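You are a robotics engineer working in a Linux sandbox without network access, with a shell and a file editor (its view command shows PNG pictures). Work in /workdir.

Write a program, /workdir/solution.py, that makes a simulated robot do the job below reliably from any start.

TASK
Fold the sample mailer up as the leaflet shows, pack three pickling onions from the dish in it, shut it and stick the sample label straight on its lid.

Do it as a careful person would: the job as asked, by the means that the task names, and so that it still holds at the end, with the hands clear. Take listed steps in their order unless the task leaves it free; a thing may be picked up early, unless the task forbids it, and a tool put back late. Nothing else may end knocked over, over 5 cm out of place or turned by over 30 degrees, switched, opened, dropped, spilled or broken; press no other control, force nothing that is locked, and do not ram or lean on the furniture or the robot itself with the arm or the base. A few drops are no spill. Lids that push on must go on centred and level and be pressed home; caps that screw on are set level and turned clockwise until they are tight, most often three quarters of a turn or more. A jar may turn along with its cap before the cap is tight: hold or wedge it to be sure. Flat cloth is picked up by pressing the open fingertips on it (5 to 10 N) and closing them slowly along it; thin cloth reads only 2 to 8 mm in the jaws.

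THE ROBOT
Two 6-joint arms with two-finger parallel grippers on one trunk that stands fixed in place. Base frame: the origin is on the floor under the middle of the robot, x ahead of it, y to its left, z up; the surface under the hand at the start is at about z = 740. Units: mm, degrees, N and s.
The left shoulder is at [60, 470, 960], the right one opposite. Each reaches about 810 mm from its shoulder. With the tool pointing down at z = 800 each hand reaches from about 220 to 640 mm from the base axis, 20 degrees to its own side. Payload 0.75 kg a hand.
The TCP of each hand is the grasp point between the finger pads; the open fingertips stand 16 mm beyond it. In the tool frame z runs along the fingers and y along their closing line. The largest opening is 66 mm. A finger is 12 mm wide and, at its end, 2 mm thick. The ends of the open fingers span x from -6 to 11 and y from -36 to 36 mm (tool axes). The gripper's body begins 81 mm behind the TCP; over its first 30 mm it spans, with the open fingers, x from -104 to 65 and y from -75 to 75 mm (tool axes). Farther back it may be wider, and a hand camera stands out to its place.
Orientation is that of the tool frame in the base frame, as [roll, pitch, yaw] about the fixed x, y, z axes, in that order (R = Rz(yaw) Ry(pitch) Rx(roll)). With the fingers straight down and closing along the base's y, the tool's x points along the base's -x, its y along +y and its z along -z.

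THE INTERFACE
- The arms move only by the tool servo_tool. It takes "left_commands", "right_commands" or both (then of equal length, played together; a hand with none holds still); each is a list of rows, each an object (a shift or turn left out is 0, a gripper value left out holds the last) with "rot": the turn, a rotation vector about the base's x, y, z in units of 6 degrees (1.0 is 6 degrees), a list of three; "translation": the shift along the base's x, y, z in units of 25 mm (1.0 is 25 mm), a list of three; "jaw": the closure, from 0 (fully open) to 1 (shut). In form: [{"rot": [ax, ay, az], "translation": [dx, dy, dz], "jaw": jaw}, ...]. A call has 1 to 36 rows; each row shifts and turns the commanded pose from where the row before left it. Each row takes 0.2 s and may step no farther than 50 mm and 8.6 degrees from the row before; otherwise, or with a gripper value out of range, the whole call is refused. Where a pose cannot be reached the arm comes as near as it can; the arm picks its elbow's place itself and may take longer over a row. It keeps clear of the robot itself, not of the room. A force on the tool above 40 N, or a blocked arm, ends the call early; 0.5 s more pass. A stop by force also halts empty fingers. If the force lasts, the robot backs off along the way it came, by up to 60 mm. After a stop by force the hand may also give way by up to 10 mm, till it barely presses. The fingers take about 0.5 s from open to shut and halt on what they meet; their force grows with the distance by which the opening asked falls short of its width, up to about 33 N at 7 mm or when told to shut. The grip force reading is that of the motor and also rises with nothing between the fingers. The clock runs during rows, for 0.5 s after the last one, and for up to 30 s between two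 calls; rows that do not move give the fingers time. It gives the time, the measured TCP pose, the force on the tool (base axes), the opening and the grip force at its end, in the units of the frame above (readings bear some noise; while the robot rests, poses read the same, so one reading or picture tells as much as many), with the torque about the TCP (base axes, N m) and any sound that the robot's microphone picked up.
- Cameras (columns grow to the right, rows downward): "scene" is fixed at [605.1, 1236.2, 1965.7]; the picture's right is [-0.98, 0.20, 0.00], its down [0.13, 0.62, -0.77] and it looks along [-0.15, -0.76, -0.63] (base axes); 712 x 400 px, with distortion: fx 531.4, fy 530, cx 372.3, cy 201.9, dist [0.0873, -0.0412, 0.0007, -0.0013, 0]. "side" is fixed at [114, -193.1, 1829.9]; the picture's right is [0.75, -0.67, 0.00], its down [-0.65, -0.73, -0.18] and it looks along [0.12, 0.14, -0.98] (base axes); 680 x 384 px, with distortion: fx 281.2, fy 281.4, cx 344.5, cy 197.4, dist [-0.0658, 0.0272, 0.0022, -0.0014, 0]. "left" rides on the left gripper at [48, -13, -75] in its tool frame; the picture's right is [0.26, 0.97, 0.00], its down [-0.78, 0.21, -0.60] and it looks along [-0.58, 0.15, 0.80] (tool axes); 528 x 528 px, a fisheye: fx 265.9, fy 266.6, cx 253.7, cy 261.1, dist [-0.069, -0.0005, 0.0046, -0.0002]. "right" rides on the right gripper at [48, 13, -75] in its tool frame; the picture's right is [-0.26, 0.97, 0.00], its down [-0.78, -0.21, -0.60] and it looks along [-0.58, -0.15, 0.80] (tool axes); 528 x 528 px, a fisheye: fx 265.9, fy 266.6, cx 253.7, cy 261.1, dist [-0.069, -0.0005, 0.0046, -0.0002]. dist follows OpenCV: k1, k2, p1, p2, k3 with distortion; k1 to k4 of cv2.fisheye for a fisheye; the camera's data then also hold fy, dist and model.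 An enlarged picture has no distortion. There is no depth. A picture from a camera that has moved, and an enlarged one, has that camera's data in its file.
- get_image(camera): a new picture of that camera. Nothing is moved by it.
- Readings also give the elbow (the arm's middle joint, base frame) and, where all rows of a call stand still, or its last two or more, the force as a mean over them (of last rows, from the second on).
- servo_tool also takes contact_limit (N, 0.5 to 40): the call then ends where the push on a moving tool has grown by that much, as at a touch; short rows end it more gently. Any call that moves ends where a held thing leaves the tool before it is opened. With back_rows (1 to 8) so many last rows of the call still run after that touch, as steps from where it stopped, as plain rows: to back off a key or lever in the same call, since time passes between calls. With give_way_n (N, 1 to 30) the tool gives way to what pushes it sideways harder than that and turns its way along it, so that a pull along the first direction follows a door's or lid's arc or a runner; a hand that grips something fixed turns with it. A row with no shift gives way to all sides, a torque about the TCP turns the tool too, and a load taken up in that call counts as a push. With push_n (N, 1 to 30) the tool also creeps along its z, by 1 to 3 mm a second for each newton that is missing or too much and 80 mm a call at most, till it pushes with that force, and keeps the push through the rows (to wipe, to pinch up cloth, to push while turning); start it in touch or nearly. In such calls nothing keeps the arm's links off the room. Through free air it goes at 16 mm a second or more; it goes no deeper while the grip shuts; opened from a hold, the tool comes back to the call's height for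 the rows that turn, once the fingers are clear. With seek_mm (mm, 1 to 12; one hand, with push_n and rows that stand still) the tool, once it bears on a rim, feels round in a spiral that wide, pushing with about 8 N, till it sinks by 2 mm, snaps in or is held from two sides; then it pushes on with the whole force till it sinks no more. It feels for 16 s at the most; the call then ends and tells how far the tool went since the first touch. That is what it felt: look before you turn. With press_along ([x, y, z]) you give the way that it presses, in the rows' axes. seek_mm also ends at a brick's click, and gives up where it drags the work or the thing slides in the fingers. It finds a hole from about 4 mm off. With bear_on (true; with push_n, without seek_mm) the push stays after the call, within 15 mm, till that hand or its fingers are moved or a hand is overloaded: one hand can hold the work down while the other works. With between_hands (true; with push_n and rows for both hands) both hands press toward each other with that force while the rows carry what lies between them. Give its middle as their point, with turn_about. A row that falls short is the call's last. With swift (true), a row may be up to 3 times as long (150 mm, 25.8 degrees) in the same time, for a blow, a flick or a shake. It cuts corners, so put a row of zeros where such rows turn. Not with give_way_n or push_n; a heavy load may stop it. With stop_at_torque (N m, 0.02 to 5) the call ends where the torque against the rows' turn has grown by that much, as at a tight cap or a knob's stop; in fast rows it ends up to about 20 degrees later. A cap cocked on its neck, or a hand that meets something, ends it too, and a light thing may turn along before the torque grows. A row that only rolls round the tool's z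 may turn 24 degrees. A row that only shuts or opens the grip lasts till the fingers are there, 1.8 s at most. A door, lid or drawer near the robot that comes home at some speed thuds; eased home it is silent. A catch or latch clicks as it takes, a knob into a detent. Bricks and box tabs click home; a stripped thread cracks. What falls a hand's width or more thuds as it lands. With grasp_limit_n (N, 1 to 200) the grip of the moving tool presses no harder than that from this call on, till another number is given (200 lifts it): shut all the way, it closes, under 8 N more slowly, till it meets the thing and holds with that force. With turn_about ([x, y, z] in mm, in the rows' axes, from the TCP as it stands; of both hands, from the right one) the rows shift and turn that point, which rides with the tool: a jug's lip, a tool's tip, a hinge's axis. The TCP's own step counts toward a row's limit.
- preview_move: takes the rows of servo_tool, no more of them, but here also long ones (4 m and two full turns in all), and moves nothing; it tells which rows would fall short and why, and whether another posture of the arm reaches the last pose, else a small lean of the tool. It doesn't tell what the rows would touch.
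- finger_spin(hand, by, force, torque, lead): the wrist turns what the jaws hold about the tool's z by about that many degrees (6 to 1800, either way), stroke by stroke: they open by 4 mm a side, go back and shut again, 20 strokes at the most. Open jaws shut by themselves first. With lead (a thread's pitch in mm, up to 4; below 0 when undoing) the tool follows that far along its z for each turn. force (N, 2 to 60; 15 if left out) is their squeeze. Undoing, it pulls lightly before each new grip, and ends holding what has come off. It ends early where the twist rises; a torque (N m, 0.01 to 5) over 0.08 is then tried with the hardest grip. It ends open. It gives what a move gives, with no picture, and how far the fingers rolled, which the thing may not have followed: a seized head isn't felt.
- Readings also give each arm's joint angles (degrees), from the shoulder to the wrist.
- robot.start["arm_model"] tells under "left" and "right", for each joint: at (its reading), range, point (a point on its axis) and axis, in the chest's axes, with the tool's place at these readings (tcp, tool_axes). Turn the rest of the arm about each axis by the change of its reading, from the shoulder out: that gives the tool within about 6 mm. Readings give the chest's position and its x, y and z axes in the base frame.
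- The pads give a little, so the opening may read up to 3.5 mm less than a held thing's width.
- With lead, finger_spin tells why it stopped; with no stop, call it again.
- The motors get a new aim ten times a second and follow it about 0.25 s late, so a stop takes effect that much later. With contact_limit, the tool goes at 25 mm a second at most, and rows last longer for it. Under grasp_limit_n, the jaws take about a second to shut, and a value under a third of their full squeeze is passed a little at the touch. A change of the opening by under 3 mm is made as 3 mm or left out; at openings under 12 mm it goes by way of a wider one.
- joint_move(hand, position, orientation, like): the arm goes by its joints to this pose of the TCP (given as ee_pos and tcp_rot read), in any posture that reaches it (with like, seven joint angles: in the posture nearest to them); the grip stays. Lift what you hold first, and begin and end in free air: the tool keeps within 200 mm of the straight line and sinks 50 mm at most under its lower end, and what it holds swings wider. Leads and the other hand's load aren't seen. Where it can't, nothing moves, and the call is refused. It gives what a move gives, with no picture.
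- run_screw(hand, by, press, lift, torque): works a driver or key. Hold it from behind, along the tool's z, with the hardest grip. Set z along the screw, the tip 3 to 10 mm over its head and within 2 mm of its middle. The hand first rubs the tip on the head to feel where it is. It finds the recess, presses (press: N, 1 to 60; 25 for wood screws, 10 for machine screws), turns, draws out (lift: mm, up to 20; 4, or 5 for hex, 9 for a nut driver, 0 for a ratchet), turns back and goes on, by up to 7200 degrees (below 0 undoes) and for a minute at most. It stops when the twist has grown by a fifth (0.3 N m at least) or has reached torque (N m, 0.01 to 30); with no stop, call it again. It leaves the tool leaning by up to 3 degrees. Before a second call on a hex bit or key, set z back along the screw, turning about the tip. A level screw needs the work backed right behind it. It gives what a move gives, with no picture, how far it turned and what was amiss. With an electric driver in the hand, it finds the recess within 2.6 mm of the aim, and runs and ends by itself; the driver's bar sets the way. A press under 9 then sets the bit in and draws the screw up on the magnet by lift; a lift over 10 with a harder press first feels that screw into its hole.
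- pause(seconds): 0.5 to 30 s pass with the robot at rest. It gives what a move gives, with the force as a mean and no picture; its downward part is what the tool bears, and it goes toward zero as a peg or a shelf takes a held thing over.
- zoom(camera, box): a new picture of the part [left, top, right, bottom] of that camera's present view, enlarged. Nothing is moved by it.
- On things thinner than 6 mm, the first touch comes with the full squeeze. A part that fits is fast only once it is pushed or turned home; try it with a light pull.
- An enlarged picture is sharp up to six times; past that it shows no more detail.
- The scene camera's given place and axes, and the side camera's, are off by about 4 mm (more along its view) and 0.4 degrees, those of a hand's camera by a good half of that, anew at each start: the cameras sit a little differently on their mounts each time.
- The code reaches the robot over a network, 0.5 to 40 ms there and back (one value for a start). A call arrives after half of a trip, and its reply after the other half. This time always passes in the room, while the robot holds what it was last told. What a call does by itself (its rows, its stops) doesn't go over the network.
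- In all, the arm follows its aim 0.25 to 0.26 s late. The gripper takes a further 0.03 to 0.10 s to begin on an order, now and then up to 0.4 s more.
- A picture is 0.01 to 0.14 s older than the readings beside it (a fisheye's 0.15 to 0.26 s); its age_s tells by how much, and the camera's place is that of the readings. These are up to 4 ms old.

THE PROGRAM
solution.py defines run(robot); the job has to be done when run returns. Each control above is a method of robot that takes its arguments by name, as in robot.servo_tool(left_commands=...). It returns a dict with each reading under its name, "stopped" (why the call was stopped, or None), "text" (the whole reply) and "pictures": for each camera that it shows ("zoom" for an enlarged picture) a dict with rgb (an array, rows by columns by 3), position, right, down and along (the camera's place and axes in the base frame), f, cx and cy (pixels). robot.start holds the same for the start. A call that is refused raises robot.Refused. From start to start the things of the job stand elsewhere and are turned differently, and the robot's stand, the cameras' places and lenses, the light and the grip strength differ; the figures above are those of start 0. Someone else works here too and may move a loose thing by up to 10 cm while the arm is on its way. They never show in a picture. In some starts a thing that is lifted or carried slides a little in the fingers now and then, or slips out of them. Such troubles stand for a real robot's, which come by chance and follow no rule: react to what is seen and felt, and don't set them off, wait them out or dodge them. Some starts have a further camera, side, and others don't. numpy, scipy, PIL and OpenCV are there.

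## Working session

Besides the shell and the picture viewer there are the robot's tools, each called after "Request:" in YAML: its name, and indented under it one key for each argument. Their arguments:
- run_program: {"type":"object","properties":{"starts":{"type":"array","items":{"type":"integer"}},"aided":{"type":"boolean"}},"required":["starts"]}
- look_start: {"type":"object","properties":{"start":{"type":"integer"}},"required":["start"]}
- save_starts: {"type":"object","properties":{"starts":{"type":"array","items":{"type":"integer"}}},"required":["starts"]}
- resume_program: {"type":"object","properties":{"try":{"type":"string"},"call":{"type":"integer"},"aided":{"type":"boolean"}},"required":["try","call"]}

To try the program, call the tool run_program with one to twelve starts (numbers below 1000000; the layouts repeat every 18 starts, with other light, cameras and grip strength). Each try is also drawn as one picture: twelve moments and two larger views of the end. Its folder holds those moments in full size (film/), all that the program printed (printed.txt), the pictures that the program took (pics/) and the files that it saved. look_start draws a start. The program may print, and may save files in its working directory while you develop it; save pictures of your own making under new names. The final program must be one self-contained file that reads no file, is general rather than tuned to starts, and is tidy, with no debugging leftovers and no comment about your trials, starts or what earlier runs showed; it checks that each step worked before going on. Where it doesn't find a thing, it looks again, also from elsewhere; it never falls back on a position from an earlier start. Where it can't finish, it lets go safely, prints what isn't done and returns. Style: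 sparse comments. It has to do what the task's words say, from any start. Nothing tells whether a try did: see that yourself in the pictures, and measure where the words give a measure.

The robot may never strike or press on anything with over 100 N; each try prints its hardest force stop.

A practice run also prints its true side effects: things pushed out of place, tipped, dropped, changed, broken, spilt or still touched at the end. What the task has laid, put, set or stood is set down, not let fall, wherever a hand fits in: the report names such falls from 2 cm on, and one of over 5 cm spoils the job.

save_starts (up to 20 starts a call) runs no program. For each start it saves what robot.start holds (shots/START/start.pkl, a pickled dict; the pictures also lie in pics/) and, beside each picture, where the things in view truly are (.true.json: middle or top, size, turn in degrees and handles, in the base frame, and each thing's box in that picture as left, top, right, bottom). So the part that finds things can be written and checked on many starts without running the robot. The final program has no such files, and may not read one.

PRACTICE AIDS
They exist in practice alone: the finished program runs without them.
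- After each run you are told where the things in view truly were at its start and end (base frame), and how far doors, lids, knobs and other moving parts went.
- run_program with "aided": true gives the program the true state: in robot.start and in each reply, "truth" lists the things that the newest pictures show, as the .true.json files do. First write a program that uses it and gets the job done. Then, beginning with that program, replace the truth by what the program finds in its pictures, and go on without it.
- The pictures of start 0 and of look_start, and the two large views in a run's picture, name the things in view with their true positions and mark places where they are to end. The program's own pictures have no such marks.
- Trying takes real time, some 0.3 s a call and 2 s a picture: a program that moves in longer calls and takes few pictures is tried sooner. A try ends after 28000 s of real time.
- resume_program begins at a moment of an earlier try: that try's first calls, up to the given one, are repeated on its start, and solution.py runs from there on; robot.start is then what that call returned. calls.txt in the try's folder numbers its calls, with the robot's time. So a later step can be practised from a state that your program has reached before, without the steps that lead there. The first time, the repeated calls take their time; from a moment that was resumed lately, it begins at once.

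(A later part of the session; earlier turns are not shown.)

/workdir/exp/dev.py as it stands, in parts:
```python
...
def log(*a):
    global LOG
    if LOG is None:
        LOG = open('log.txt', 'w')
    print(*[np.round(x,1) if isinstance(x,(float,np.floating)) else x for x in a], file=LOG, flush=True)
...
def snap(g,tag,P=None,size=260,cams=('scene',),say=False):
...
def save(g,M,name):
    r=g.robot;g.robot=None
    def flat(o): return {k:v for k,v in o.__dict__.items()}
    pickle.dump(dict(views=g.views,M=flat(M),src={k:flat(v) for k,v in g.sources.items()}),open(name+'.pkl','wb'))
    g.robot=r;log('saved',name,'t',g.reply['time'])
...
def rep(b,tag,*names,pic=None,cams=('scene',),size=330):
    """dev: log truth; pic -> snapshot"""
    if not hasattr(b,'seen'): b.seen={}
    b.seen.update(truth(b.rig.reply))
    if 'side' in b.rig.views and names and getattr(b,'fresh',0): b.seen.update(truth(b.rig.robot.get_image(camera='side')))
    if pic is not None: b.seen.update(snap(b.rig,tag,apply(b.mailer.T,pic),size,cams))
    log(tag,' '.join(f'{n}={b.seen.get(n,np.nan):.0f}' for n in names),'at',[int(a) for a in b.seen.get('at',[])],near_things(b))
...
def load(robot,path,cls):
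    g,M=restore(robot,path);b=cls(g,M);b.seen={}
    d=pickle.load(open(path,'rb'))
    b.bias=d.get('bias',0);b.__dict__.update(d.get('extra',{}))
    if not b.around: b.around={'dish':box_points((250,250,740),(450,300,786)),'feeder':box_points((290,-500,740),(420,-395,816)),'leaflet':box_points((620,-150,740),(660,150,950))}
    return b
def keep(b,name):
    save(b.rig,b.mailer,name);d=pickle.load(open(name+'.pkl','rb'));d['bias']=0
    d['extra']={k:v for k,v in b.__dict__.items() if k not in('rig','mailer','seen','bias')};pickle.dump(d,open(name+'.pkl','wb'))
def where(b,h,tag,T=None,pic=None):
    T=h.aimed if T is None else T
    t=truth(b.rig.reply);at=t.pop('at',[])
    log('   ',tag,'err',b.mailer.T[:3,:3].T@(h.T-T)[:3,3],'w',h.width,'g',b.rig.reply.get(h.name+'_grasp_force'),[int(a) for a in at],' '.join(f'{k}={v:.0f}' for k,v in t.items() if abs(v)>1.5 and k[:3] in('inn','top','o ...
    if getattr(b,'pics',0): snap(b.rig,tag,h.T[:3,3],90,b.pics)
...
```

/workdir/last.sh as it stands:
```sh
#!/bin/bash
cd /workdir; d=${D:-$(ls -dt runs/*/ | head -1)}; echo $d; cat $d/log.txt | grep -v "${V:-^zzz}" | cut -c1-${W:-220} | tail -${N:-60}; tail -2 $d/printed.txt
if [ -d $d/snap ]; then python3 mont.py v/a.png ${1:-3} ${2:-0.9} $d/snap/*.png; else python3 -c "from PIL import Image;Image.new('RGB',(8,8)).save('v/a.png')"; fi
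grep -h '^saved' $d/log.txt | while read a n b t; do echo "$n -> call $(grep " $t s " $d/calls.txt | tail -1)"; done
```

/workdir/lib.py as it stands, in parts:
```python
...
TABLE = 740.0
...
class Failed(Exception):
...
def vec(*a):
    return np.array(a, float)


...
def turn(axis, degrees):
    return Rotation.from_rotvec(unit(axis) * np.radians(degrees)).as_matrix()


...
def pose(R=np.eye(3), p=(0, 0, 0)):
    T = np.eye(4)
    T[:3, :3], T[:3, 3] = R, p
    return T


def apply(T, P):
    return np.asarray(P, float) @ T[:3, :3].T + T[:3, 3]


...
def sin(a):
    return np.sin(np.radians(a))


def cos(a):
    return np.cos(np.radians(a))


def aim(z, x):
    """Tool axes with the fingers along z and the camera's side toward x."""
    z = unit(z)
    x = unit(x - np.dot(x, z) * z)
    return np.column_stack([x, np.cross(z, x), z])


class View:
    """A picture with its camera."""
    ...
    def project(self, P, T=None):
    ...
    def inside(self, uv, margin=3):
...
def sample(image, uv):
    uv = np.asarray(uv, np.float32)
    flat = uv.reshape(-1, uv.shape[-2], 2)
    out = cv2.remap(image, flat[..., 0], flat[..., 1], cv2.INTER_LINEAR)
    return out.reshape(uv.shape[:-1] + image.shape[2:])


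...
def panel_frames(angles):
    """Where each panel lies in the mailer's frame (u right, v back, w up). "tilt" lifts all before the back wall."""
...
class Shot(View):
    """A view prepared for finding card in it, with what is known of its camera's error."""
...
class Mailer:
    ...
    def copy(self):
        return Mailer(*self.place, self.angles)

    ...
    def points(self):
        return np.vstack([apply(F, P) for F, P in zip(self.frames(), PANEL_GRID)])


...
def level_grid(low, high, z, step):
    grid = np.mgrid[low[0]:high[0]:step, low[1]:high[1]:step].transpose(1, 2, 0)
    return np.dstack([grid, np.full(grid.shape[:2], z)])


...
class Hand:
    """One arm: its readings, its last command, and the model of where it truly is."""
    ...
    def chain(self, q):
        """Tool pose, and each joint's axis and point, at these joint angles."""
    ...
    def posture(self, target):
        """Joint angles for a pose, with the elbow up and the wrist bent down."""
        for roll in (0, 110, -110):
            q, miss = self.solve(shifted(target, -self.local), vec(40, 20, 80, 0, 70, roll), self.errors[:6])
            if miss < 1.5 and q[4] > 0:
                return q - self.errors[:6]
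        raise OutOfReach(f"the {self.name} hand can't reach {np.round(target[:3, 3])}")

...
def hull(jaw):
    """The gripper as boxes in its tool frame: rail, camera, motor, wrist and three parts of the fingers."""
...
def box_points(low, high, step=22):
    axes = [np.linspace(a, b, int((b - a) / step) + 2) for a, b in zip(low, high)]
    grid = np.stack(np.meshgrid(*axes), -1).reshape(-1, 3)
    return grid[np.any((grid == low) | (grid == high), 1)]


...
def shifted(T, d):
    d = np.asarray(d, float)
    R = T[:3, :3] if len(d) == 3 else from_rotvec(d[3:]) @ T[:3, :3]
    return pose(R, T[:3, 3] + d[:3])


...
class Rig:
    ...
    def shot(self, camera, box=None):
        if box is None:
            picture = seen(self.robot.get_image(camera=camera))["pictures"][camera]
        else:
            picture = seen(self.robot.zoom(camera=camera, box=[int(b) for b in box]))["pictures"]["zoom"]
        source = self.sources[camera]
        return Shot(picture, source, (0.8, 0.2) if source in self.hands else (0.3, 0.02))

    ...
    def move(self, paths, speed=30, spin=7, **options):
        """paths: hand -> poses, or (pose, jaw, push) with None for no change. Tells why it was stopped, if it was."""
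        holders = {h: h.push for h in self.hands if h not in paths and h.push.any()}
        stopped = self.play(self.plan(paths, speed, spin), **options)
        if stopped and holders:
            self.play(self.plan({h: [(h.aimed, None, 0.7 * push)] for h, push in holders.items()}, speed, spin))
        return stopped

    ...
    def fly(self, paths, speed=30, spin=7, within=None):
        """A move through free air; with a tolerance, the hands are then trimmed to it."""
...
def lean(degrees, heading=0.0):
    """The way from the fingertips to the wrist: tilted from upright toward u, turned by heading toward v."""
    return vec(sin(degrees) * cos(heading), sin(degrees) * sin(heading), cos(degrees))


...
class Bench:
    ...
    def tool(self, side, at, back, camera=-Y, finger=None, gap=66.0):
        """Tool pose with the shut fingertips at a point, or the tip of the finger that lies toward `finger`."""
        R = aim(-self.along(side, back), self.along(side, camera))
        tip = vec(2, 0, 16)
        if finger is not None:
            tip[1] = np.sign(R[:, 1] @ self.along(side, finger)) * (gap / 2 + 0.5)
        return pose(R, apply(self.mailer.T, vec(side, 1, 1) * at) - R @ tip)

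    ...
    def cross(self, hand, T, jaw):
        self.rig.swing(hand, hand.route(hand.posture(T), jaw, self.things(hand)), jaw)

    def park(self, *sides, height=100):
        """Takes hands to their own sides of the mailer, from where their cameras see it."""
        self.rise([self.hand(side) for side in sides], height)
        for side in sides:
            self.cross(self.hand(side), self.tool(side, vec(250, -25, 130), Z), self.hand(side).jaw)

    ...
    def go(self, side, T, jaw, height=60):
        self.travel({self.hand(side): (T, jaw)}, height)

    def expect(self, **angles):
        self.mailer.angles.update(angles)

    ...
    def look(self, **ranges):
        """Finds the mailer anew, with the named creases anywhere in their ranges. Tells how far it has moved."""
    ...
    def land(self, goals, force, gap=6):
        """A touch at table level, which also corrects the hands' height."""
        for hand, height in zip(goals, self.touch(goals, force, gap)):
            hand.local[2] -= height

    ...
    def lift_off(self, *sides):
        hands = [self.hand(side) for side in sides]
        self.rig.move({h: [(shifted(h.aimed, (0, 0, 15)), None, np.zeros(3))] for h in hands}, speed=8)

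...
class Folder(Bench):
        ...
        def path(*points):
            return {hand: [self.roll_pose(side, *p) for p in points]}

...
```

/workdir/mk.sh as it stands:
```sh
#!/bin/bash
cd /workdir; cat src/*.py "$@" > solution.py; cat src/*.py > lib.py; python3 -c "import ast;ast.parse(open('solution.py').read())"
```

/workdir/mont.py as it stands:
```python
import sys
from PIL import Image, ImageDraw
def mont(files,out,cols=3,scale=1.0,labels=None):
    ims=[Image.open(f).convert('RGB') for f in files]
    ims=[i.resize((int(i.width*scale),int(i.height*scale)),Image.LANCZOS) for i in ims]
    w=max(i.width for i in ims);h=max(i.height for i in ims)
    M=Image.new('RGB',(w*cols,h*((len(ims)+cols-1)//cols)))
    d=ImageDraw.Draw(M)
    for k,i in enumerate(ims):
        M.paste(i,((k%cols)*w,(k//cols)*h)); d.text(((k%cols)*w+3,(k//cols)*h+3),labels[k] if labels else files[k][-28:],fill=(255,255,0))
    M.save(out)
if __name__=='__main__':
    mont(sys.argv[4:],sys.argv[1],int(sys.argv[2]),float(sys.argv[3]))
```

```bash
cd /workdir; cat >> src/i_pack.py <<'E'

    def corner_pose(self, lid, tuck, s, r=28):
        """One fingertip on the lid, s from its hinge, and the other on the tuck flap."""
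        frames = panel_frames({**self.mailer.angles, "lid": lid, "tuck": tuck})
        rear, front = apply(frames["lid"], (15, 121.4 + s, -2)), apply(frames["tuck"], (15, 231.2 + r, -2))
        gap = np.linalg.norm(rear - front)
        back = np.cross(X, rear - front) / gap * cos(20) + X * sin(20)
        return self.tool(1, (rear + front) / 2, back, -X), 1 - gap / 66

    def shut(self):
        rig, hand = self.rig, self.hand(1)
        N = ('lid', 'tuck', 'back', 'front', 'wingL', 'wingR')
        lid = self.mailer.angles["lid"]
        T, _ = self.corner_pose(lid, 120, 96)
        self.go(1, shifted(T, 60 * Z), 1 - 56 / 66, 200)
        rig.fly({hand: [shifted(T, 30 * Z)]}, within=1.5)
        rig.move({hand: [shifted(T, 15 * Z), (T, 1 - 44 / 66)]}, speed=5)
        rep(self, 'down', *N, pic=(0, 0, 110))
        for a, t, s in ((lid, 120, 96), (15, 120, 94), (30, 120, 91), (45, 120, 88), (56, 120, 86), (66, 118, 84)):
            rig.move({hand: [self.corner_pose(a, t, s)] * 2}, speed=5, spin=4)
            rep(self, 'arc %s' % (self.mailer.T[:3, :3].T @ (hand.T - hand.aimed)[:3, 3]), *N, pic=(0, 0, 110) if a > 40 else None)

        def on_top(a, pitch, gap):
            at = apply(panel_frames({**self.mailer.angles, "lid": a})["lid"], (15, 205, -2))
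            return self.tool(1, at, turn(X, pitch) @ lean(20), -X, Y, gap), 1 - gap / 66

        for a, pitch, gap in ((68, 30, 44), (72, 20, 60), (82, 10, 66), (91, 5, 66), (95, 5, 66)):
            rig.move({hand: [on_top(a, pitch, gap)] * 2}, speed=4, spin=4)
            rep(self, 'top %s' % (self.mailer.T[:3, :3].T @ (hand.T - hand.aimed)[:3, 3]), *N, pic=(0, 0, 70) if a in (68, 95) else None)
        self.lift_off(1)
        self.expect(lid=90, tuck=90)
E
cat > exp/e31.py <<'E'

def run(robot):
    b=load(robot,'/workdir/runs/107_start7/s11.pkl',Packer);g=b.rig;L,R=g.hands;A=lambda n:b.mailer.angles[n]
    b.fresh=1;b.shut()
    b.park(-1,1);b.look(lid=(40,95));keep(b,'s12')
    rep(b,'end','front','back','lid','tuck',pic=(0,0,60),cams=('side','scene'))
E
./mk.sh exp/dev.py exp/e31.py;  LIM=4 python3 dry.py | grep -A5 '!\|FAIL' | head -40
```

```text
  ! shut 1476 r:fing-tuck -3
  ! shut 1479 r:fing-tuck -6
FAIL OutOfReach("the right hand can't reach [328.  -9. 877.] ([ 65.  25.  97. -27.  31. 168.])")
   1631 b.fresh=1;b.shut()
   1479 rig.move({hand: [self.corner_pose(a, t, s)] * 2}, speed=5, spin=4)
   838 stopped = self.play(self.plan(paths, speed, spin), **options)
   814 raise OutOfReach(f"the {hand.name} hand can't reach {np.round(target[:3, 3])} ({np.round(q[hand])})")
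```

```bash
cd /workdir; sed -i 's|(rear + front) / 2, back, -X)|(rear + front) / 2, back, X)|; s|turn(X, pitch) @ lean(20), -X, Y, gap)|turn(X, pitch) @ lean(20), X, Y, gap)|' src/i_pack.py; ./mk.sh exp/dev.py exp/e31.py;  LIM=8 python3 dry.py | grep -A5 '!\|FAIL' | head -40
```

```text
  ! shut 1476 r:fing-tuck -3
  ! shut 1479 r:fing-tuck -6
  ! shut 1487 r:rail-tuck 7
  ! shut 1487 r:rail-tuck -1, r:fing-tuck 7
  ! shut 1487 r:rail-tuck -7, r:fing-wingR 2
  ! shut>lift_off 1489 r:rail-tuck -8
```

Request:
resume_program:
  try: "107_start7"
  call: 713
  aided: true

```text
start 7: the program ran to its end; ended at 971 s after 54 calls; force stops 0; side effects: none; picture: runs/108_start7/film.png
truly, at the start (base frame, mm): sample mailer middle [338.0, -23.0, 741.0], turned -60.0 degrees; pickling onion middle [272.0, 278.0, 764.0], turned -90.0 degrees; sample mailer inside top [341.0, -21.0, 743.0], turned -60.0 degrees; pickling onion middle [348.0, 272.0, 765.0], turned -90.0 degrees; pickling onion middle [424.0, 277.0, 763.0], turned -90.0 degrees; sample label middle [338.0, -425.0, 815.0], turned -69.0 degrees; sample mailer front wall middle [261.0, -67.0, 741.0], turned to 0.0 degrees (shut 90.0, open 0.0); sample mailer right outer wall middle [403.0, -136.0, 741.0], turned to -0.0 degrees (shut 90.0, open 0.0); sample mailer right front ear middle [322.0, -170.0, 741.0], turned to -0.0 degrees (shut 90.0, open 0.0); dish middle [348.0, 277.0, 749.0], turned -90.0 degrees; sample mailer right wall top middle [421.0, -167.0, 741.0], turned to 0.0 degrees (shut 90.0, open 0.0); sample mailer left back ear middle [353.0, 125.0, 741.0], turned to 0.0 degrees (shut 90.0, open 0.0); sample mailer left lid wing middle [435.0, 162.0, 741.0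], turned to 0.0 degrees (shut 90.0, open 0.0); sample mailer back wall middle [415.0, 22.0, 741.0], turned to -0.0 degrees (shut 90.0, open 0.0); sample mailer right back ear middle [473.0, -83.0, 741.0], turned to 0.0 degrees (shut 90.0, open 0.0); sample mailer right inner wall middle [439.0, -198.0, 741.0], turned to 0.0 degrees (shut 90.0, open 0.0)
truly, at the end (base frame, mm): sample mailer middle [353.0, 15.0, 741.0], turned -91.0 degrees; sample label middle [338.0, -425.0, 815.0], turned -69.0 degrees; dish middle [348.0, 277.0, 749.0], turned -90.0 degrees; sample mailer left wall top middle [355.0, 110.0, 807.0], turned to 80.6 degrees (shut 90.0, open 0.0); sample mailer right wall top middle [351.0, -80.0, 807.0], turned to 81.2 degrees (shut 90.0, open 0.0); sample mailer left outer wall middle [355.0, 113.0, 774.0], turned to 89.6 degrees (shut 90.0, open 0.0); sample mailer right outer wall middle [351.0, -84.0, 774.0], turned to 89.6 degrees (shut 90.0, open 0.0); sample mailer left inner wall middle [355.0, 106.0, 776.0], turned to 98.7 degrees (shut 90.0, open 0.0); sample mailer left lid wing middle [356.0, 101.0, 780.0], turned to 91.7 degrees (shut 90.0, open 0.0); sample mailer right inner wall middle [351.0, -76.0, 776.0], turned to 98.1 degrees (shut 90.0, open 0.0); sample mailer right lid wing middle [352.0, -68.0, 780.0], turned to 99.4 degrees (shut 90.0, open 0.0); label feeder middle [374.0, -411.0, 777.0], turned -69.0 degrees; sample mailer lid middle [353.0, 15.0, 804.0], turned to 91.3 degrees (shut 90.0, open 0.0); sample mailer front wall middle [296.0, 16.0, 774.0], turned to 89.3 degrees (shut 90.0, open 0.0); sample mailer tuck flap middle [299.0, 16.0, 773.0], turned to 88.3 degrees (shut 90.0, open 0.0); sample mailer back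 wall middle [408.0, 14.0, 774.0], turned to 91.1 degrees (shut 90.0, open 0.0)
truly, parts that move: sample mailer front wall turns from 90 (shut) to 0 (open) degrees: 0 at the start, 0 to 90.2 on the way, 89.3 at the end; sample mailer right outer wall turns from 90 (shut) to 0 (open) degrees: -0 at the start, -0 to 89.6 on the way, 89.6 at the end; sample mailer right front ear turns from 90 (shut) to 0 (open) degrees: -0 at the start, -0 to 89.5 on the way, 89.5 at the end; sample mailer right wall top turns from 90 (shut) to 0 (open) degrees: 0 at the start, 0 to 81.2 on the way, 81.2 at the end; sample mailer left back ear turns from 90 (shut) to 0 (open) degrees: 0 at the start, 0 to 89.5 on the way, 89.5 at the end; sample mailer left lid wing turns from 90 (shut) to 0 (open) degrees: 0 at the start, 0 to 172 on the way, 91.7 at the end; sample mailer back wall turns from 90 (shut) to 0 (open) degrees: -0 at the start, -0 to 91.2 on the way, 91.1 at the end; sample mailer right back ear turns from 90 (shut) to 0 (open) degrees: 0 at the start, 0 to 89.5 on the way, 89.5 at the end
```

```bash
cd /workdir; V=touch W=150 N=32 ./last.sh 4 0.5
```

```text
runs/108_start7/
down lid=-1 tuck=111 back=90 front=nan wingL=92 wingR=104 at [350, 15, 742, -90, 0] 
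arc [-1.4 -1.8  1.3] lid=2 tuck=115 back=90 front=nan wingL=92 wingR=103 at [354, 15, 741, -90, 0] 
arc [0.6 2.2 4.3] lid=12 tuck=115 back=91 front=nan wingL=92 wingR=103 at [354, 14, 742, -90, 1] 
arc [2.1 7.3 9.3] lid=22 tuck=115 back=91 front=90 wingL=92 wingR=103 at [353, 14, 741, -91, 0] 
arc [ 0.9  5.5 12. ] lid=37 tuck=115 back=91 front=90 wingL=92 wingR=103 at [354, 14, 741, -91, 0] 
arc [-1.8  0.   2.7] lid=54 tuck=114 back=91 front=90 wingL=92 wingR=103 at [355, 16, 741, -91, 0] 
arc [-2.4 -0.6  2. ] lid=65 tuck=109 back=91 front=90 wingL=92 wingR=103 at [356, 16, 741, -91, 0] 
top [-0.6  3.5  5.9] lid=63 tuck=106 back=91 front=90 wingL=92 wingR=103 at [355, 16, 741, -91, 0] 
top [0.3 5.9 7.6] lid=65 tuck=105 back=91 front=89 wingL=92 wingR=103 at [353, 15, 742, -91, 0] 
top [-0.2  4.   2.1] lid=80 tuck=98 back=91 front=89 wingL=92 wingR=99 at [352, 14, 741, -91, 0] 
top [-0.2  4.   1.7] lid=90 tuck=90 back=91 front=89 wingL=92 wingR=99 at [352, 14, 741, -91, 0] 
top [-2.4  5.1  4.9] lid=91 tuck=88 back=91 front=89 wingL=92 wingR=99 at [353, 16, 741, -91, 0] 
look1 run [356  12 -92] err [ 2.8 -2.9 -0.5] sup 294 lid=91/nan~2 backearL=84/90
saved s12 t 970.3
end front=89 back=91 lid=91 tuck=88 at [353, 15, 741, -91, 0] 
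s12 -> call 762 970.3 s zoom
```

View /workdir/v/a.png

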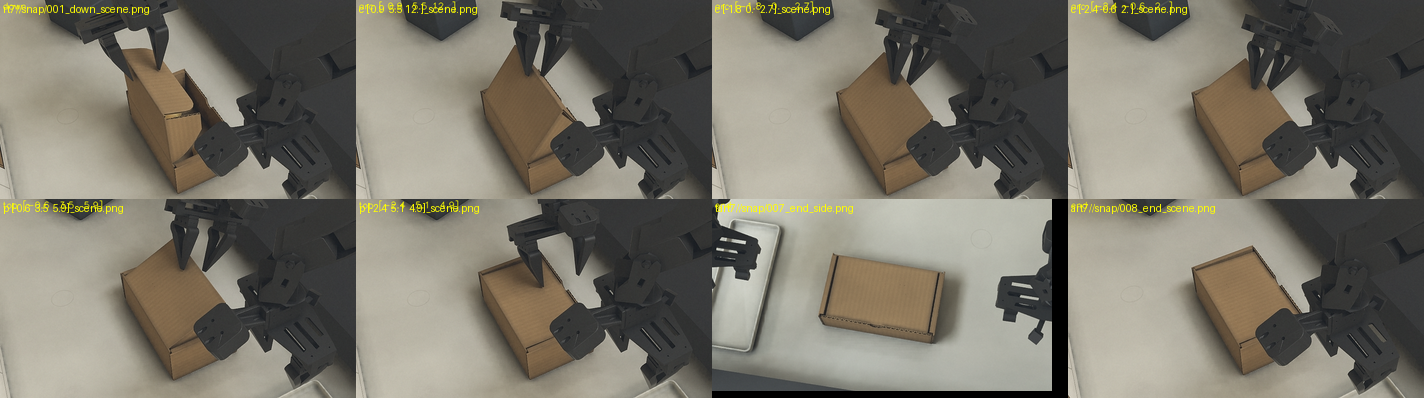

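```bash
cd /workdir
cat > exp/e32.py <<'E'

def run(robot):
    b=load(robot,'/workdir/runs/108_start7/s12.pkl',Packer);g=b.rig;L,R=g.hands
    P=vec(338,-425,815);e=vec(cos(21),sin(21),0);f=np.cross(Z,e)
    from PIL import Image
    os.makedirs('snap',exist_ok=True)
    def pic(tag,half=80):
        s=g.shot('right');c=s.project(P);r=half*s.f[0]/np.linalg.norm(P-s.T[:3,3])
        rr=robot.zoom(camera='right',box=[int(max(0,c[0]-r)),int(max(0,c[1]-r)),int(min(527,c[0]+r)),int(min(527,c[1]+r))])
        Image.fromarray(rr['pictures']['zoom']['rgb']).save(f'snap/{tag}.png');log([t for t in rr['truth'] if 'label' in t['name']])
    for tag,T in (('a',pose(aim(-Z,-X),P+vec(30,0,70))),('b',pose(aim(vec(0,-.8,-1),-Z),P+vec(0,90,10))),('c',pose(aim(vec(.2,0,-1),-X),P+vec(-10,0,30)))):
        b.go(1,T,0,140);pic(tag)
    snap(g,'z',P,200,('scene','side'))
E
./mk.sh exp/dev.py exp/e32.py
```

```text
(no output)
```

Request:
resume_program:
  try: "108_start7"
  call: 762
  aided: true

```text
start 7: the program ran to its end; ended at 991 s after 22 calls; force stops 0; side effects: none; picture: runs/109_start7/film.png
truly, at the start (base frame, mm): sample mailer middle [338.0, -23.0, 741.0], turned -60.0 degrees; pickling onion middle [272.0, 278.0, 764.0], turned -90.0 degrees; sample mailer inside top [341.0, -21.0, 743.0], turned -60.0 degrees; pickling onion middle [348.0, 272.0, 765.0], turned -90.0 degrees; pickling onion middle [424.0, 277.0, 763.0], turned -90.0 degrees; sample label middle [338.0, -425.0, 815.0], turned -69.0 degrees; sample mailer front wall middle [261.0, -67.0, 741.0], turned to 0.0 degrees (shut 90.0, open 0.0); sample mailer right outer wall middle [403.0, -136.0, 741.0], turned to -0.0 degrees (shut 90.0, open 0.0); sample mailer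 right front ear middle [322.0, -170.0, 741.0], turned to -0.0 degrees (shut 90.0, open 0.0); dish middle [348.0, 277.0, 749.0], turned -90.0 degrees; sample mailer right wall top middle [421.0, -167.0, 741.0], turned to 0.0 degrees (shut 90.0, open 0.0); sample mailer left back ear middle [353.0, 125.0, 741.0], turned to 0.0 degrees (shut 90.0, open 0.0); sample mailer left lid wing middle [435.0, 162.0, 741.0], turned to 0.0 degrees (shut 90.0, open 0.0); sample mailer back wall middle [415.0, 22.0, 741.0], turned to -0.0 degrees (shut 90.0, open 0.0); sample mailer right back ear middle [473.0, -83.0, 741.0], turned to 0.0 degrees (shut 90.0, open 0.0); sample mailer right inner wall middle [439.0, -198.0, 741.0], turned to 0.0 degrees (shut 90.0, open 0.0)
truly, at the end (base frame, mm): sample mailer middle [353.0, 15.0, 741.0], turned -91.0 degrees; pickling onion middle [346.0, -41.0, 762.0], turned 167.0 degrees; sample mailer inside top [357.0, 15.0, 743.0], turned -91.0 degrees; pickling onion middle [331.0, 71.0, 758.0], turned -100.0 degrees; pickling onion middle [347.0, 12.0, 762.0], turned 178.0 degrees; sample label middle [338.0, -425.0, 815.0], turned -69.0 degrees; label feeder middle [374.0, -411.0, 777.0], turned -69.0 degrees; dish middle [348.0, 277.0, 749.0], turned -90.0 degrees; sample mailer left wall top middle [355.0, 110.0, 807.0], turned to 80.6 degrees (shut 90.0, open 0.0); sample mailer left outer wall middle [355.0, 113.0, 774.0], turned to 89.6 degrees (shut 90.0, open 0.0); sample mailer left inner wall middle [355.0, 106.0, 776.0], turned to 98.7 degrees (shut 90.0, open 0.0); sample mailer left lid wing middle [356.0, 101.0, 780.0], turned to 91.7 degrees (shut 90.0, open 0.0); sample mailer lid middle [353.0, 15.0, 804.0], turned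 to 91.3 degrees (shut 90.0, open 0.0); sample mailer front wall middle [296.0, 16.0, 774.0], turned to 89.3 degrees (shut 90.0, open 0.0); sample mailer tuck flap middle [299.0, 16.0, 773.0], turned to 88.3 degrees (shut 90.0, open 0.0); sample mailer back wall middle [408.0, 14.0, 774.0], turned to 91.1 degrees (shut 90.0, open 0.0)
truly, parts that move: sample mailer front wall turns from 90 (shut) to 0 (open) degrees: 0 at the start, 0 to 90.2 on the way, 89.3 at the end; sample mailer right outer wall turns from 90 (shut) to 0 (open) degrees: -0 at the start, -0 to 89.6 on the way, 89.6 at the end; sample mailer right front ear turns from 90 (shut) to 0 (open) degrees: -0 at the start, -0 to 89.5 on the way, 89.5 at the end; sample mailer right wall top turns from 90 (shut) to 0 (open) degrees: 0 at the start, 0 to 81.2 on the way, 81.2 at the end; sample mailer left back ear turns from 90 (shut) to 0 (open) degrees: 0 at the start, 0 to 89.5 on the way, 89.5 at the end; sample mailer left lid wing turns from 90 (shut) to 0 (open) degrees: 0 at the start, 0 to 91.8 on the way, 91.7 at the end; sample mailer back wall turns from 90 (shut) to 0 (open) degrees: -0 at the start, -0 to 91.2 on the way, 91.1 at the end; sample mailer right back ear turns from 90 (shut) to 0 (open) degrees: 0 at the start, 0 to 89.5 on the way, 89.5 at the end
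```

```bash
cd /workdir; V=touch W=550 N=1 ./last.sh 3 0.65
```

```text
runs/109_start7/
[{'name': 'sample label', 'centre': [338.0, -425.0, 815.0], 'size': [60.0, 90.0, 0.0], 'yaw': -69.0, 'tilt': 0, 'foot_top_z': [814.0, 816.0]}, {'name': 'label feeder', 'centre': [374.0, -411.0, 777.0], 'size': [120.0, 118.0, 75.0], 'yaw': -69.0, 'tilt': 0, 'foot_top_z': [740.0, 815.0]}]
```

View /workdir/v/a.png

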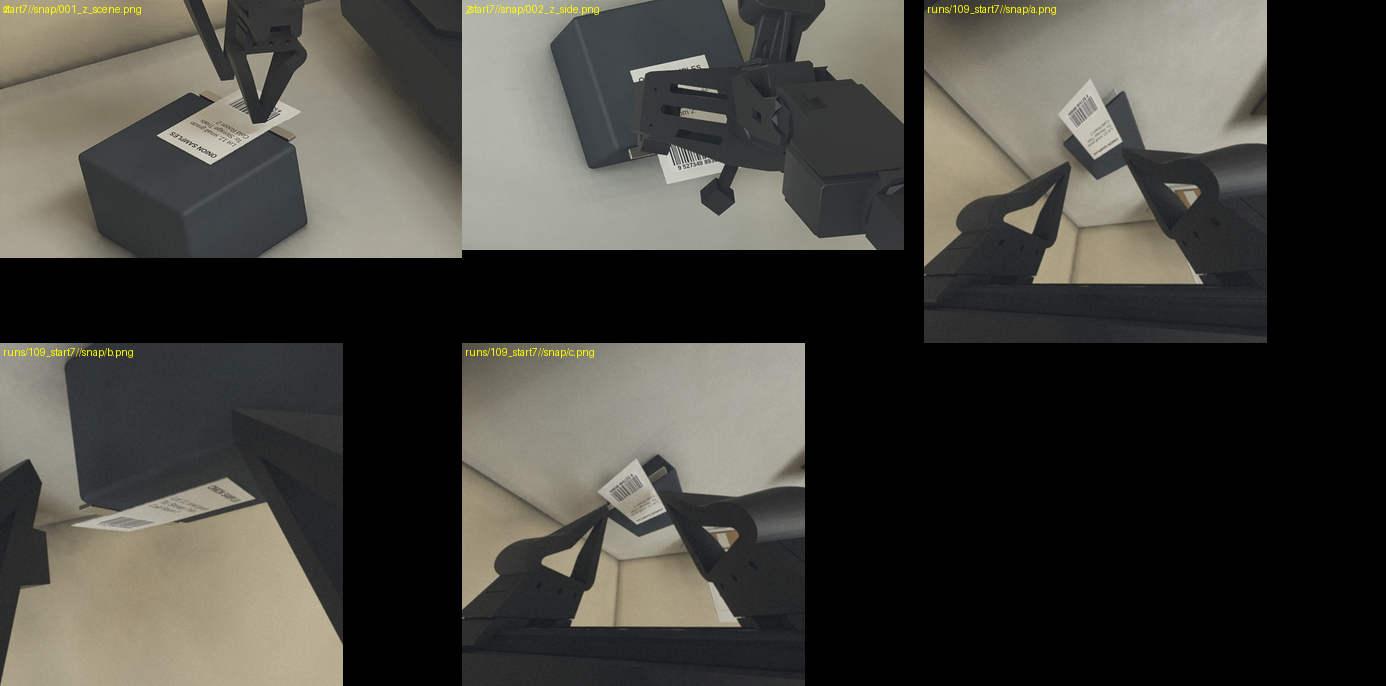

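```bash
cd /workdir; cat > exp/lab0.py <<'E'
import sys,json,pickle,glob;sys.path.insert(0,'/workdir')
from lib import *
from PIL import Image
ims=[];out=[]
for s in range(18):
    st=pickle.load(open(f'shots/{s}/start.pkl','rb'))
    t=[t for f in glob.glob(f'shots/{s}/pics/*.true.json') for t in json.load(open(f))['things'] if t['name']=='sample label'][0]
    h=t['yaw']+90;e=vec(cos(h),sin(h),0);p=vec(*t['centre'])-45*e;out.append(f'{s}:({p[0]:.0f},{p[1]:.0f}) h{h:.0f}')
    if s in(0,3,5,8,11,13):
        v=View(st['pictures']['scene']);c=v.project(vec(170,-330,830));im=v.rgb
        x0,y0=int(c[0]-80),max(0,int(c[1]-60));im=cv2.resize(im[y0:y0+120,x0:x0+160],None,fx=3,fy=3,interpolation=cv2.INTER_CUBIC);im=np.ascontiguousarray((255*(im/255)**.6).astype(np.uint8))
        for z in (805,850):
            for q in (v.project(np.linspace((175,-560,z),(175,0,z),8))-(x0,y0))*3+1: cv2.circle(im,tuple(q.astype(int)),2,(255,0,0),-1)
        ims.append(cv2.resize(im,(480,360)))
print(*out)
Image.fromarray(np.vstack([np.hstack(ims[:3]),np.hstack(ims[3:])])).save('v/a.png')
E
python3 exp/lab0.py
```

```text
0:(275,-458) h27 1:(259,-390) h16 2:(291,-383) h-17 3:(245,-426) h8 4:(271,-436) h6 5:(243,-462) h38 6:(265,-418) h1 7:(296,-441) h21 8:(259,-378) h-22 9:(354,-388) h-23 10:(232,-359) h-2 11:(214,-354) h-18 12:(230,-395) h-18 13:(209,-443) h-4 14:(277,-324) h3 15:(283,-457) h37 16:(278,-457) h24 17:(274,-354) h-34
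```

View /workdir/v/a.png

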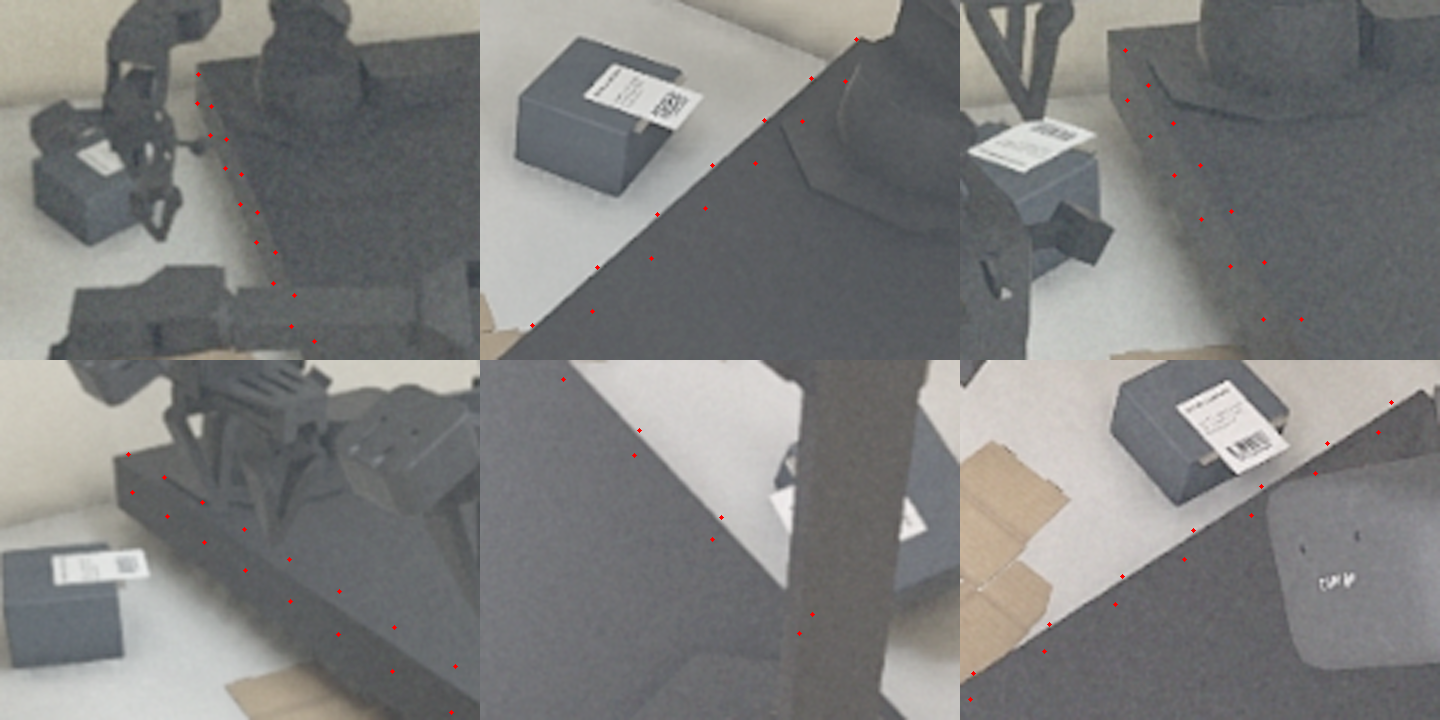

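```bash
cd /workdir; cat > exp/lab1.py <<'E'
import sys,json,pickle,glob;sys.path.insert(0,'/workdir')
from lib import *
np.set_printoptions(precision=0,suppress=True,linewidth=200)
st=pickle.load(open('shots/7/start.pkl','rb'));h=Hand('right',st);print(h.range.T, h.points.round(), h.home[:3,3])
L={13:(209,-443,-4),11:(214,-354,-18),5:(243,-462,38),9:(354,-388,-23),7:(296,-441,21),17:(274,-354,-34)}
for s,(x,y,a) in L.items():
    e=vec(cos(a),sin(a),0);f=np.cross(Z,e)
    for be,ga in ((65,0),(80,0),(65,25),(65,45),(50,45),(65,-35)):
        d=-e*cos(be)+Z*sin(be);back=d*cos(ga)+f*sin(ga);R=aim(-back,-f);n=e*sin(be)+Z*cos(be)
        T=pose(R,vec(x,y,803)+n*25+16*back)
        try: q=h.posture(T);w=h.chain(q)[2][4];r=f'{q} w{np.hypot(w[0]-60,w[1]+470):.0f}'
        except OutOfReach: r='--'
        P=np.vstack([apply(T,box_points(*b,8)) for b in hull(.25)[:5]])
        print(s,be,ga,r,'plat %.0f col %.0f'%(np.maximum(P[:,0]-178,P[:,2]-850).min(),np.hypot(P[:,0]-60,P[:,1]+470).min()),end=' | ' if ga in(0,25) else '\n')
E
python3 exp/lab1.py
```

```text
[[-175. -104.    2. -175. -105. -175.]
 [ 175.   70.  178.  175.  126.  175.]] [[  60. -470.  912.]
 [  60. -470.  960.]
 [ 167. -324. 1207.]
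 [ 285. -163. 1224.]
 [ 344.  -83. 1232.]
 [ 343.  -85. 1127.]] [ 342.  -86. 1032.]
13 65 0 [ 21. -28. 172. -40.  16. -28.] w87 plat -8 col 32 | 13 80 0 [ 12. -18. 162.  -6.  26. -69.] w139 plat 7 col 74 | 13 65 25 [ 52.  -5. 161. -50.  46.  14.] w155 plat -20 col 80 | 13 65 45 [ 57.  13. 149. -43.  62.  18.] w217 plat -22 col 103
13 50 45 [ 66.  17. 152. -48.  64.  40.] w202 plat -37 col 94
13 65 -35 -- plat -25 col 52
11 65 0 [ 57. -10. 159. -47.  34.  26.] w163 plat -8 col 111 | 11 80 0 [ 40.  -9. 154. -17.  31. -18.] w186 plat 7 col 130 | 11 65 25 [ 61.   8. 141. -33.  58.  19.] w254 plat -12 col 152 | 11 65 45 [ 60.  23. 128. -27.  75.  16.] w318 plat -10 col 186
11 50 45 [ 66.  25. 129. -32.  78.  34.] w312 plat -25 col 181
11 65 -35 -- plat -28 col 18
5 65 0 [-15. -16. 164.  53.  25. 170.] w133 plat -1 col 77 | 5 80 0 [   0.  -11.  156.   13.   28. -139.] w173 plat 11 col 111 | 5 65 25 [  28.  -17.  173. -101.   21.    3.] w90 plat -12 col 43 | 5 65 45 [ 61.   7. 169. -86.  50.  28.] w117 plat -37 col 65
5 50 45 [ 71.  17. 175. -97.  58.  64.] w84 plat -41 col 35
5 65 -35 [-29.  11. 142.  38.  61. 165.] w250 plat 18 col 121
9 65 0 [ 25.   4. 140. -47.  25.  -0.] w255 plat 73 col 198 | 9 80 0 [ 17.   8. 132. -12.  33. -40.] w295 plat 99 col 234 | 9 65 25 [ 35.  18. 124. -41.  56.   2.] w333 plat 96 col 256 | 9 65 45 [ 37.  31. 110. -39.  78.   3.] w395 plat 119 col 276
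9 50 45 [ 42.  32. 114. -46.  79.  21.] w378 plat 104 col 268
9 65 -35 -- plat 61 col 150
7 65 0 [   1.   -8.  157.   47.   11. -155.] w172 plat 26 col 118 | 7 80 0 [   6.   -2.  146.    6.   27. -110.] w225 plat 45 col 161 | 7 65 25 [ 32.  -2. 157. -80.  30.   1.] w174 plat 14 col 120 | 7 65 45 [ 48.  13. 150. -73.  53.  12.] w211 plat 6 col 139
7 50 45 [ 53.  16. 157. -86.  57.  40.] w179 plat -7 col 122
7 65 -35 -- plat 46 col 161
17 65 0 [ 44.  -1. 148. -44.  36.  26.] w220 plat 19 col 164 | 17 80 0 [ 31.  -0. 144. -17.  34. -11.] w238 plat 36 col 177 | 17 65 25 [ 46.  15. 129. -30.  63.  17.] w311 plat 32 col 206 | 17 65 45 [ 45.  29. 115. -26.  82.  14.] w375 plat 55 col 242
17 50 45 [ 51.  31. 116. -31.  85.  30.] w370 plat 45 col 238
17 65 -35 -- plat -9 col 50
```

```bash
cd /workdir; cat >> src/d_things.py <<'E'


FEEDER_TOP = TABLE + 75


def label_frame(place, z=FEEDER_TOP):
    """x runs along the label from its free end, y across it; the origin is its middle."""
    return pose(turn(Z, place[2]), (*place[:2], z))


def spot_label(shots):
    """Roughly where a white label lies on its dark feeder: x, y and heading."""
    grid = level_grid((120, -600), (560, -180), FEEDER_TOP, 3.0)
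    cells = np.mgrid[-110:111:3, -110:111:3, 0:1].reshape(3, -1).T
    maps = []
    for shot in shots:
        uv = shot.project(grid)
        maps.append(np.where(shot.inside(uv), np.clip(sample(shot.light, uv), 0.35, 0.75) * 5 - 2.75, 0))
    best = (0.45, None)
    for heading in range(-60, 61, 6):
        a, b, _ = (cells @ turn(Z, heading)).T.reshape(3, 74, 74)
        white = (np.abs(a) < 42) & (np.abs(b) < 27)
        dark = (a > -15) & (a < 90) & (np.abs(b) < 55) & ((a > 48) | (np.abs(b) > 33))
        score = sum(np.maximum(np.minimum(cv2.filter2D(m, -1, white / white.sum()), cv2.filter2D(m, -1, -1.0 * dark / dark.sum())), 0)
                    for m in maps)
        if score.max() > best[0]:
            best = score.max(), vec(*grid[np.unravel_index(score.argmax(), score.shape)][:2], heading)
    return best[1]


def fit_label(shots, place, z=FEEDER_TOP, reach=12):
    """The place near this one at which the label's outline parts white from darker ground, and how clearly it does."""
    along, across = np.arange(-42, 43, 3.0), np.arange(-27, 28, 3.0)
    rim = np.array([(a, 30 * s, 0, 0, s, 0) for a in along for s in (1, -1)] + [(45 * s, b, 0, s, 0, 0) for b in across for s in (1, -1)])
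    for step, width in ((reach / 4, 3.0), (1.0, 1.5), (0.3, 1.0)):
        offsets = np.mgrid[-4:5, -4:5, -4:5].reshape(3, -1).T * (step, step, min(step, 2.0))
        frames = np.array([label_frame(place + d, z) for d in offsets])
        inner, outer = (np.einsum("kij,nj->kni", frames[:, :3, :3], rim[:, :3] + k * rim[:, 3:]) + frames[:, None, :3, 3]
                        for k in (-width, width))
        score = 0
        for shot in shots:
            a, b, blue = shot.project(inner), shot.project(outer), shot.colour[..., 2]
            score = score + np.mean(np.clip(sample(blue, a) - sample(blue, b), -0.1, 0.4) * shot.inside(b), 1)
        place = place + offsets[score.argmax()]
    return place, score.max() / 0.4
E
cat > exp/lab2.py <<'E'
import sys,json,pickle,glob;sys.path.insert(0,'/workdir')
from lib import *
np.set_printoptions(precision=0,suppress=True,linewidth=200)
for s in range(18):
    st=pickle.load(open(f'shots/{s}/start.pkl','rb'))
    t=[t for f in glob.glob(f'shots/{s}/pics/*.true.json') for t in json.load(open(f))['things'] if t['name']=='sample label'][0]
    tr=vec(*t['centre'][:2],t['yaw']+90);out=[]
    for c in st['pictures']:
        if c=='left': continue
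        sh=[Shot(st['pictures'][c])];p=spot_label(sh)
        if p is not None: q,k=fit_label(sh,p);out+=[c,q-tr,round(k,2)]
    print(s,*out)
E
./mk.sh exp/dev.py exp/e32.py; python3 exp/lab2.py
```

```text
0 scene [  4. 199. -94.] 0.1 right [40. -2.  3.] 0.28 side [-1.  6.  0.] 0.33
1 scene [ 14. -10.   2.] 0.27 right [ -0. -20.   1.] 0.39 side [  2. -12.   0.] 0.46
2 scene [-79.  67. -48.] 0.11 right [-26.  42.  -1.] 0.32 side [ 14. 211.  59.] 0.08
3 scene [ 7. 10. -1.] 0.41 right [ 0. 18.  2.] 0.38 side [ 1.  4. -0.] 0.47
4 scene [  6. -14.  -3.] 0.23 right [ 8. 37.  6.] 0.28 side [ 6. -2.  0.] 0.4
5 scene [  0. -39.  -4.] 0.29 right [ 15. -25.   1.] 0.27 side [ 66. 137. -88.] 0.12
6 scene [ 4. -9.  2.] 0.26 right [250. 215. -48.] 0.05 side [ 12. 237.   7.] 0.05
7 scene [ -1. -14.   0.] 0.31 right [-11. -31.  -4.] 0.23 side [-85.  79. -44.] 0.05
8 scene [-1.  1. -3.] 0.29 right [ -2. -21.  -0.] 0.29 side [ 2.  8. -1.] 0.33
9 scene [169.  61. -50.] 0.1 right [  0. -23.   0.] 0.3 side [1. 2. 0.] 0.57
10 scene [161. 151. -15.] 0.08 right [16.  2. -4.] 0.33 side [-73. 172.  63.] 0.16
11 scene [303. 110.  91.] 0.11 right [286. 129. -29.] 0.09 side [ 38. 159.  24.] 0.12
12 scene [   8. -112.   65.] 0.04 right [ 2. 12.  0.] 0.6 side [ 4. -1. -1.] 0.44
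13 scene [ 2. -4. -1.] 0.51 right [-6. -7. -1.] 0.57 side [294. 166.  66.] 0.12
14 scene [243. -53. -50.] 0.06 right [ 14. -40.  -1.] 0.22 side [-114.   -6.  -76.] 0.07
15 scene [ 3. 12. -1.] 0.46 right [-24.  22.   0.] 0.34 side [-13. 229.   6.] 0.12
16 scene [ 73. 257.  23.] 0.09 right [-8. -6.  3.] 0.4 side [-0. -6. -0.] 0.4
17 scene [-4. -8.  1.] 0.22 right [24. -1.  5.] 0.47 side [4. 4. 1.] 0.48
```

```bash
cd /workdir; cat > src/j_label.py <<'E'


class Labeller(Packer):
    """The label: its free end is curled up between upright fingers, then it is laid on the lid."""

    def find_label(self):
        """Where the label lies on its feeder."""
        rig, hand = self.rig, self.hand(1)
        for at in ((340, -385, 940), (400, -330, 980), (300, -440, 960)):
            self.go(1, pose(aim(-Z, -X), at), 0)
            shots = [rig.shot(hand.name)]
            if (place := spot_label(shots)) is not None:
                place, clear = fit_label(shots, place)
                log("label", place, round(clear, 2))
                if clear > 0.2:
                    return place
        raise Failed("there is no label on the feeder")

    def take_label(self):
        rig, hand = self.rig, self.hand(1)
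        place = self.find_label()
        L = label_frame(place)
        self.go(1, L @ pose(aim(-Z, -Y), (10, 45, 60)), 0)
        place, clear = fit_label([rig.shot(hand.name)], place, reach=6)
        log("label", place, round(clear, 2))
        L = label_frame(place)

        def at(along, up, gap=66.0, tilt=8):
            """The tip of the finger on the robot's side, measured from the label's free end."""
            R = aim(-lean(-tilt), -Y)
            return L @ pose(R, vec(along - 45, 0, up) - R @ (2, -np.sign(R[0, 1]) * gap / 2, 16)), 1 - gap / 66

        def show(tag):
            t = [t for t in rig.robot.get_image(camera='right')['truth'] if t['name'] == 'sample label']
            log(tag, L[:3, :3].T @ (hand.T - hand.aimed)[:3, 3], hand.width, hand.force, [(k['centre'], k['yaw'], k['tilt'], k['foot_top_z']) for k in t])
            snap(rig, tag, apply(L, (-25, 0, 10)), 90, ('scene',))
            s = rig.shot('right');im = s.rgb[120:400, 80:430].copy();snap.n += 1;cv2.imwrite(f'snap/{snap.n:03d}_r.png', im[..., ::-1])

        self.go(1, *at(-5, 20), 100)
        self.land({hand: at(-5, -9.2)[0]}, 3)
        rig.move({hand: [(*at(-4, -8), np.zeros(3))] * 2}, speed=3)
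        show('low')
        rig.move({hand: [at(1, -6), at(5, -2)]}, speed=2)
        show('edge')
        rig.move({hand: [at(11, 4), at(17, 9)]}, speed=2)
        show('curl')
        rig.move({hand: [at(17, 9, gap) for gap in (58, 50, 42, 34, 26, 18, 10, 0, 0, 0)]}, speed=4, grasp_limit_n=200)
        show('pinch')
        rig.move({hand: [at(40, 35, 0)]}, speed=4)
        show('peel')
        rig.move({hand: [at(85, 85, 0), at(95, 110, 0)]}, speed=5)
        show('off')
E
cat > exp/e33.py <<'E'

def run(robot):
    b=load(robot,'/workdir/runs/108_start7/s12.pkl',Labeller);g=b.rig;L,R=g.hands;A=lambda n:b.mailer.angles[n]
    b.take_label();keep(b,'s13')
E
./mk.sh exp/dev.py exp/e33.py
```

```text
(no output)
```

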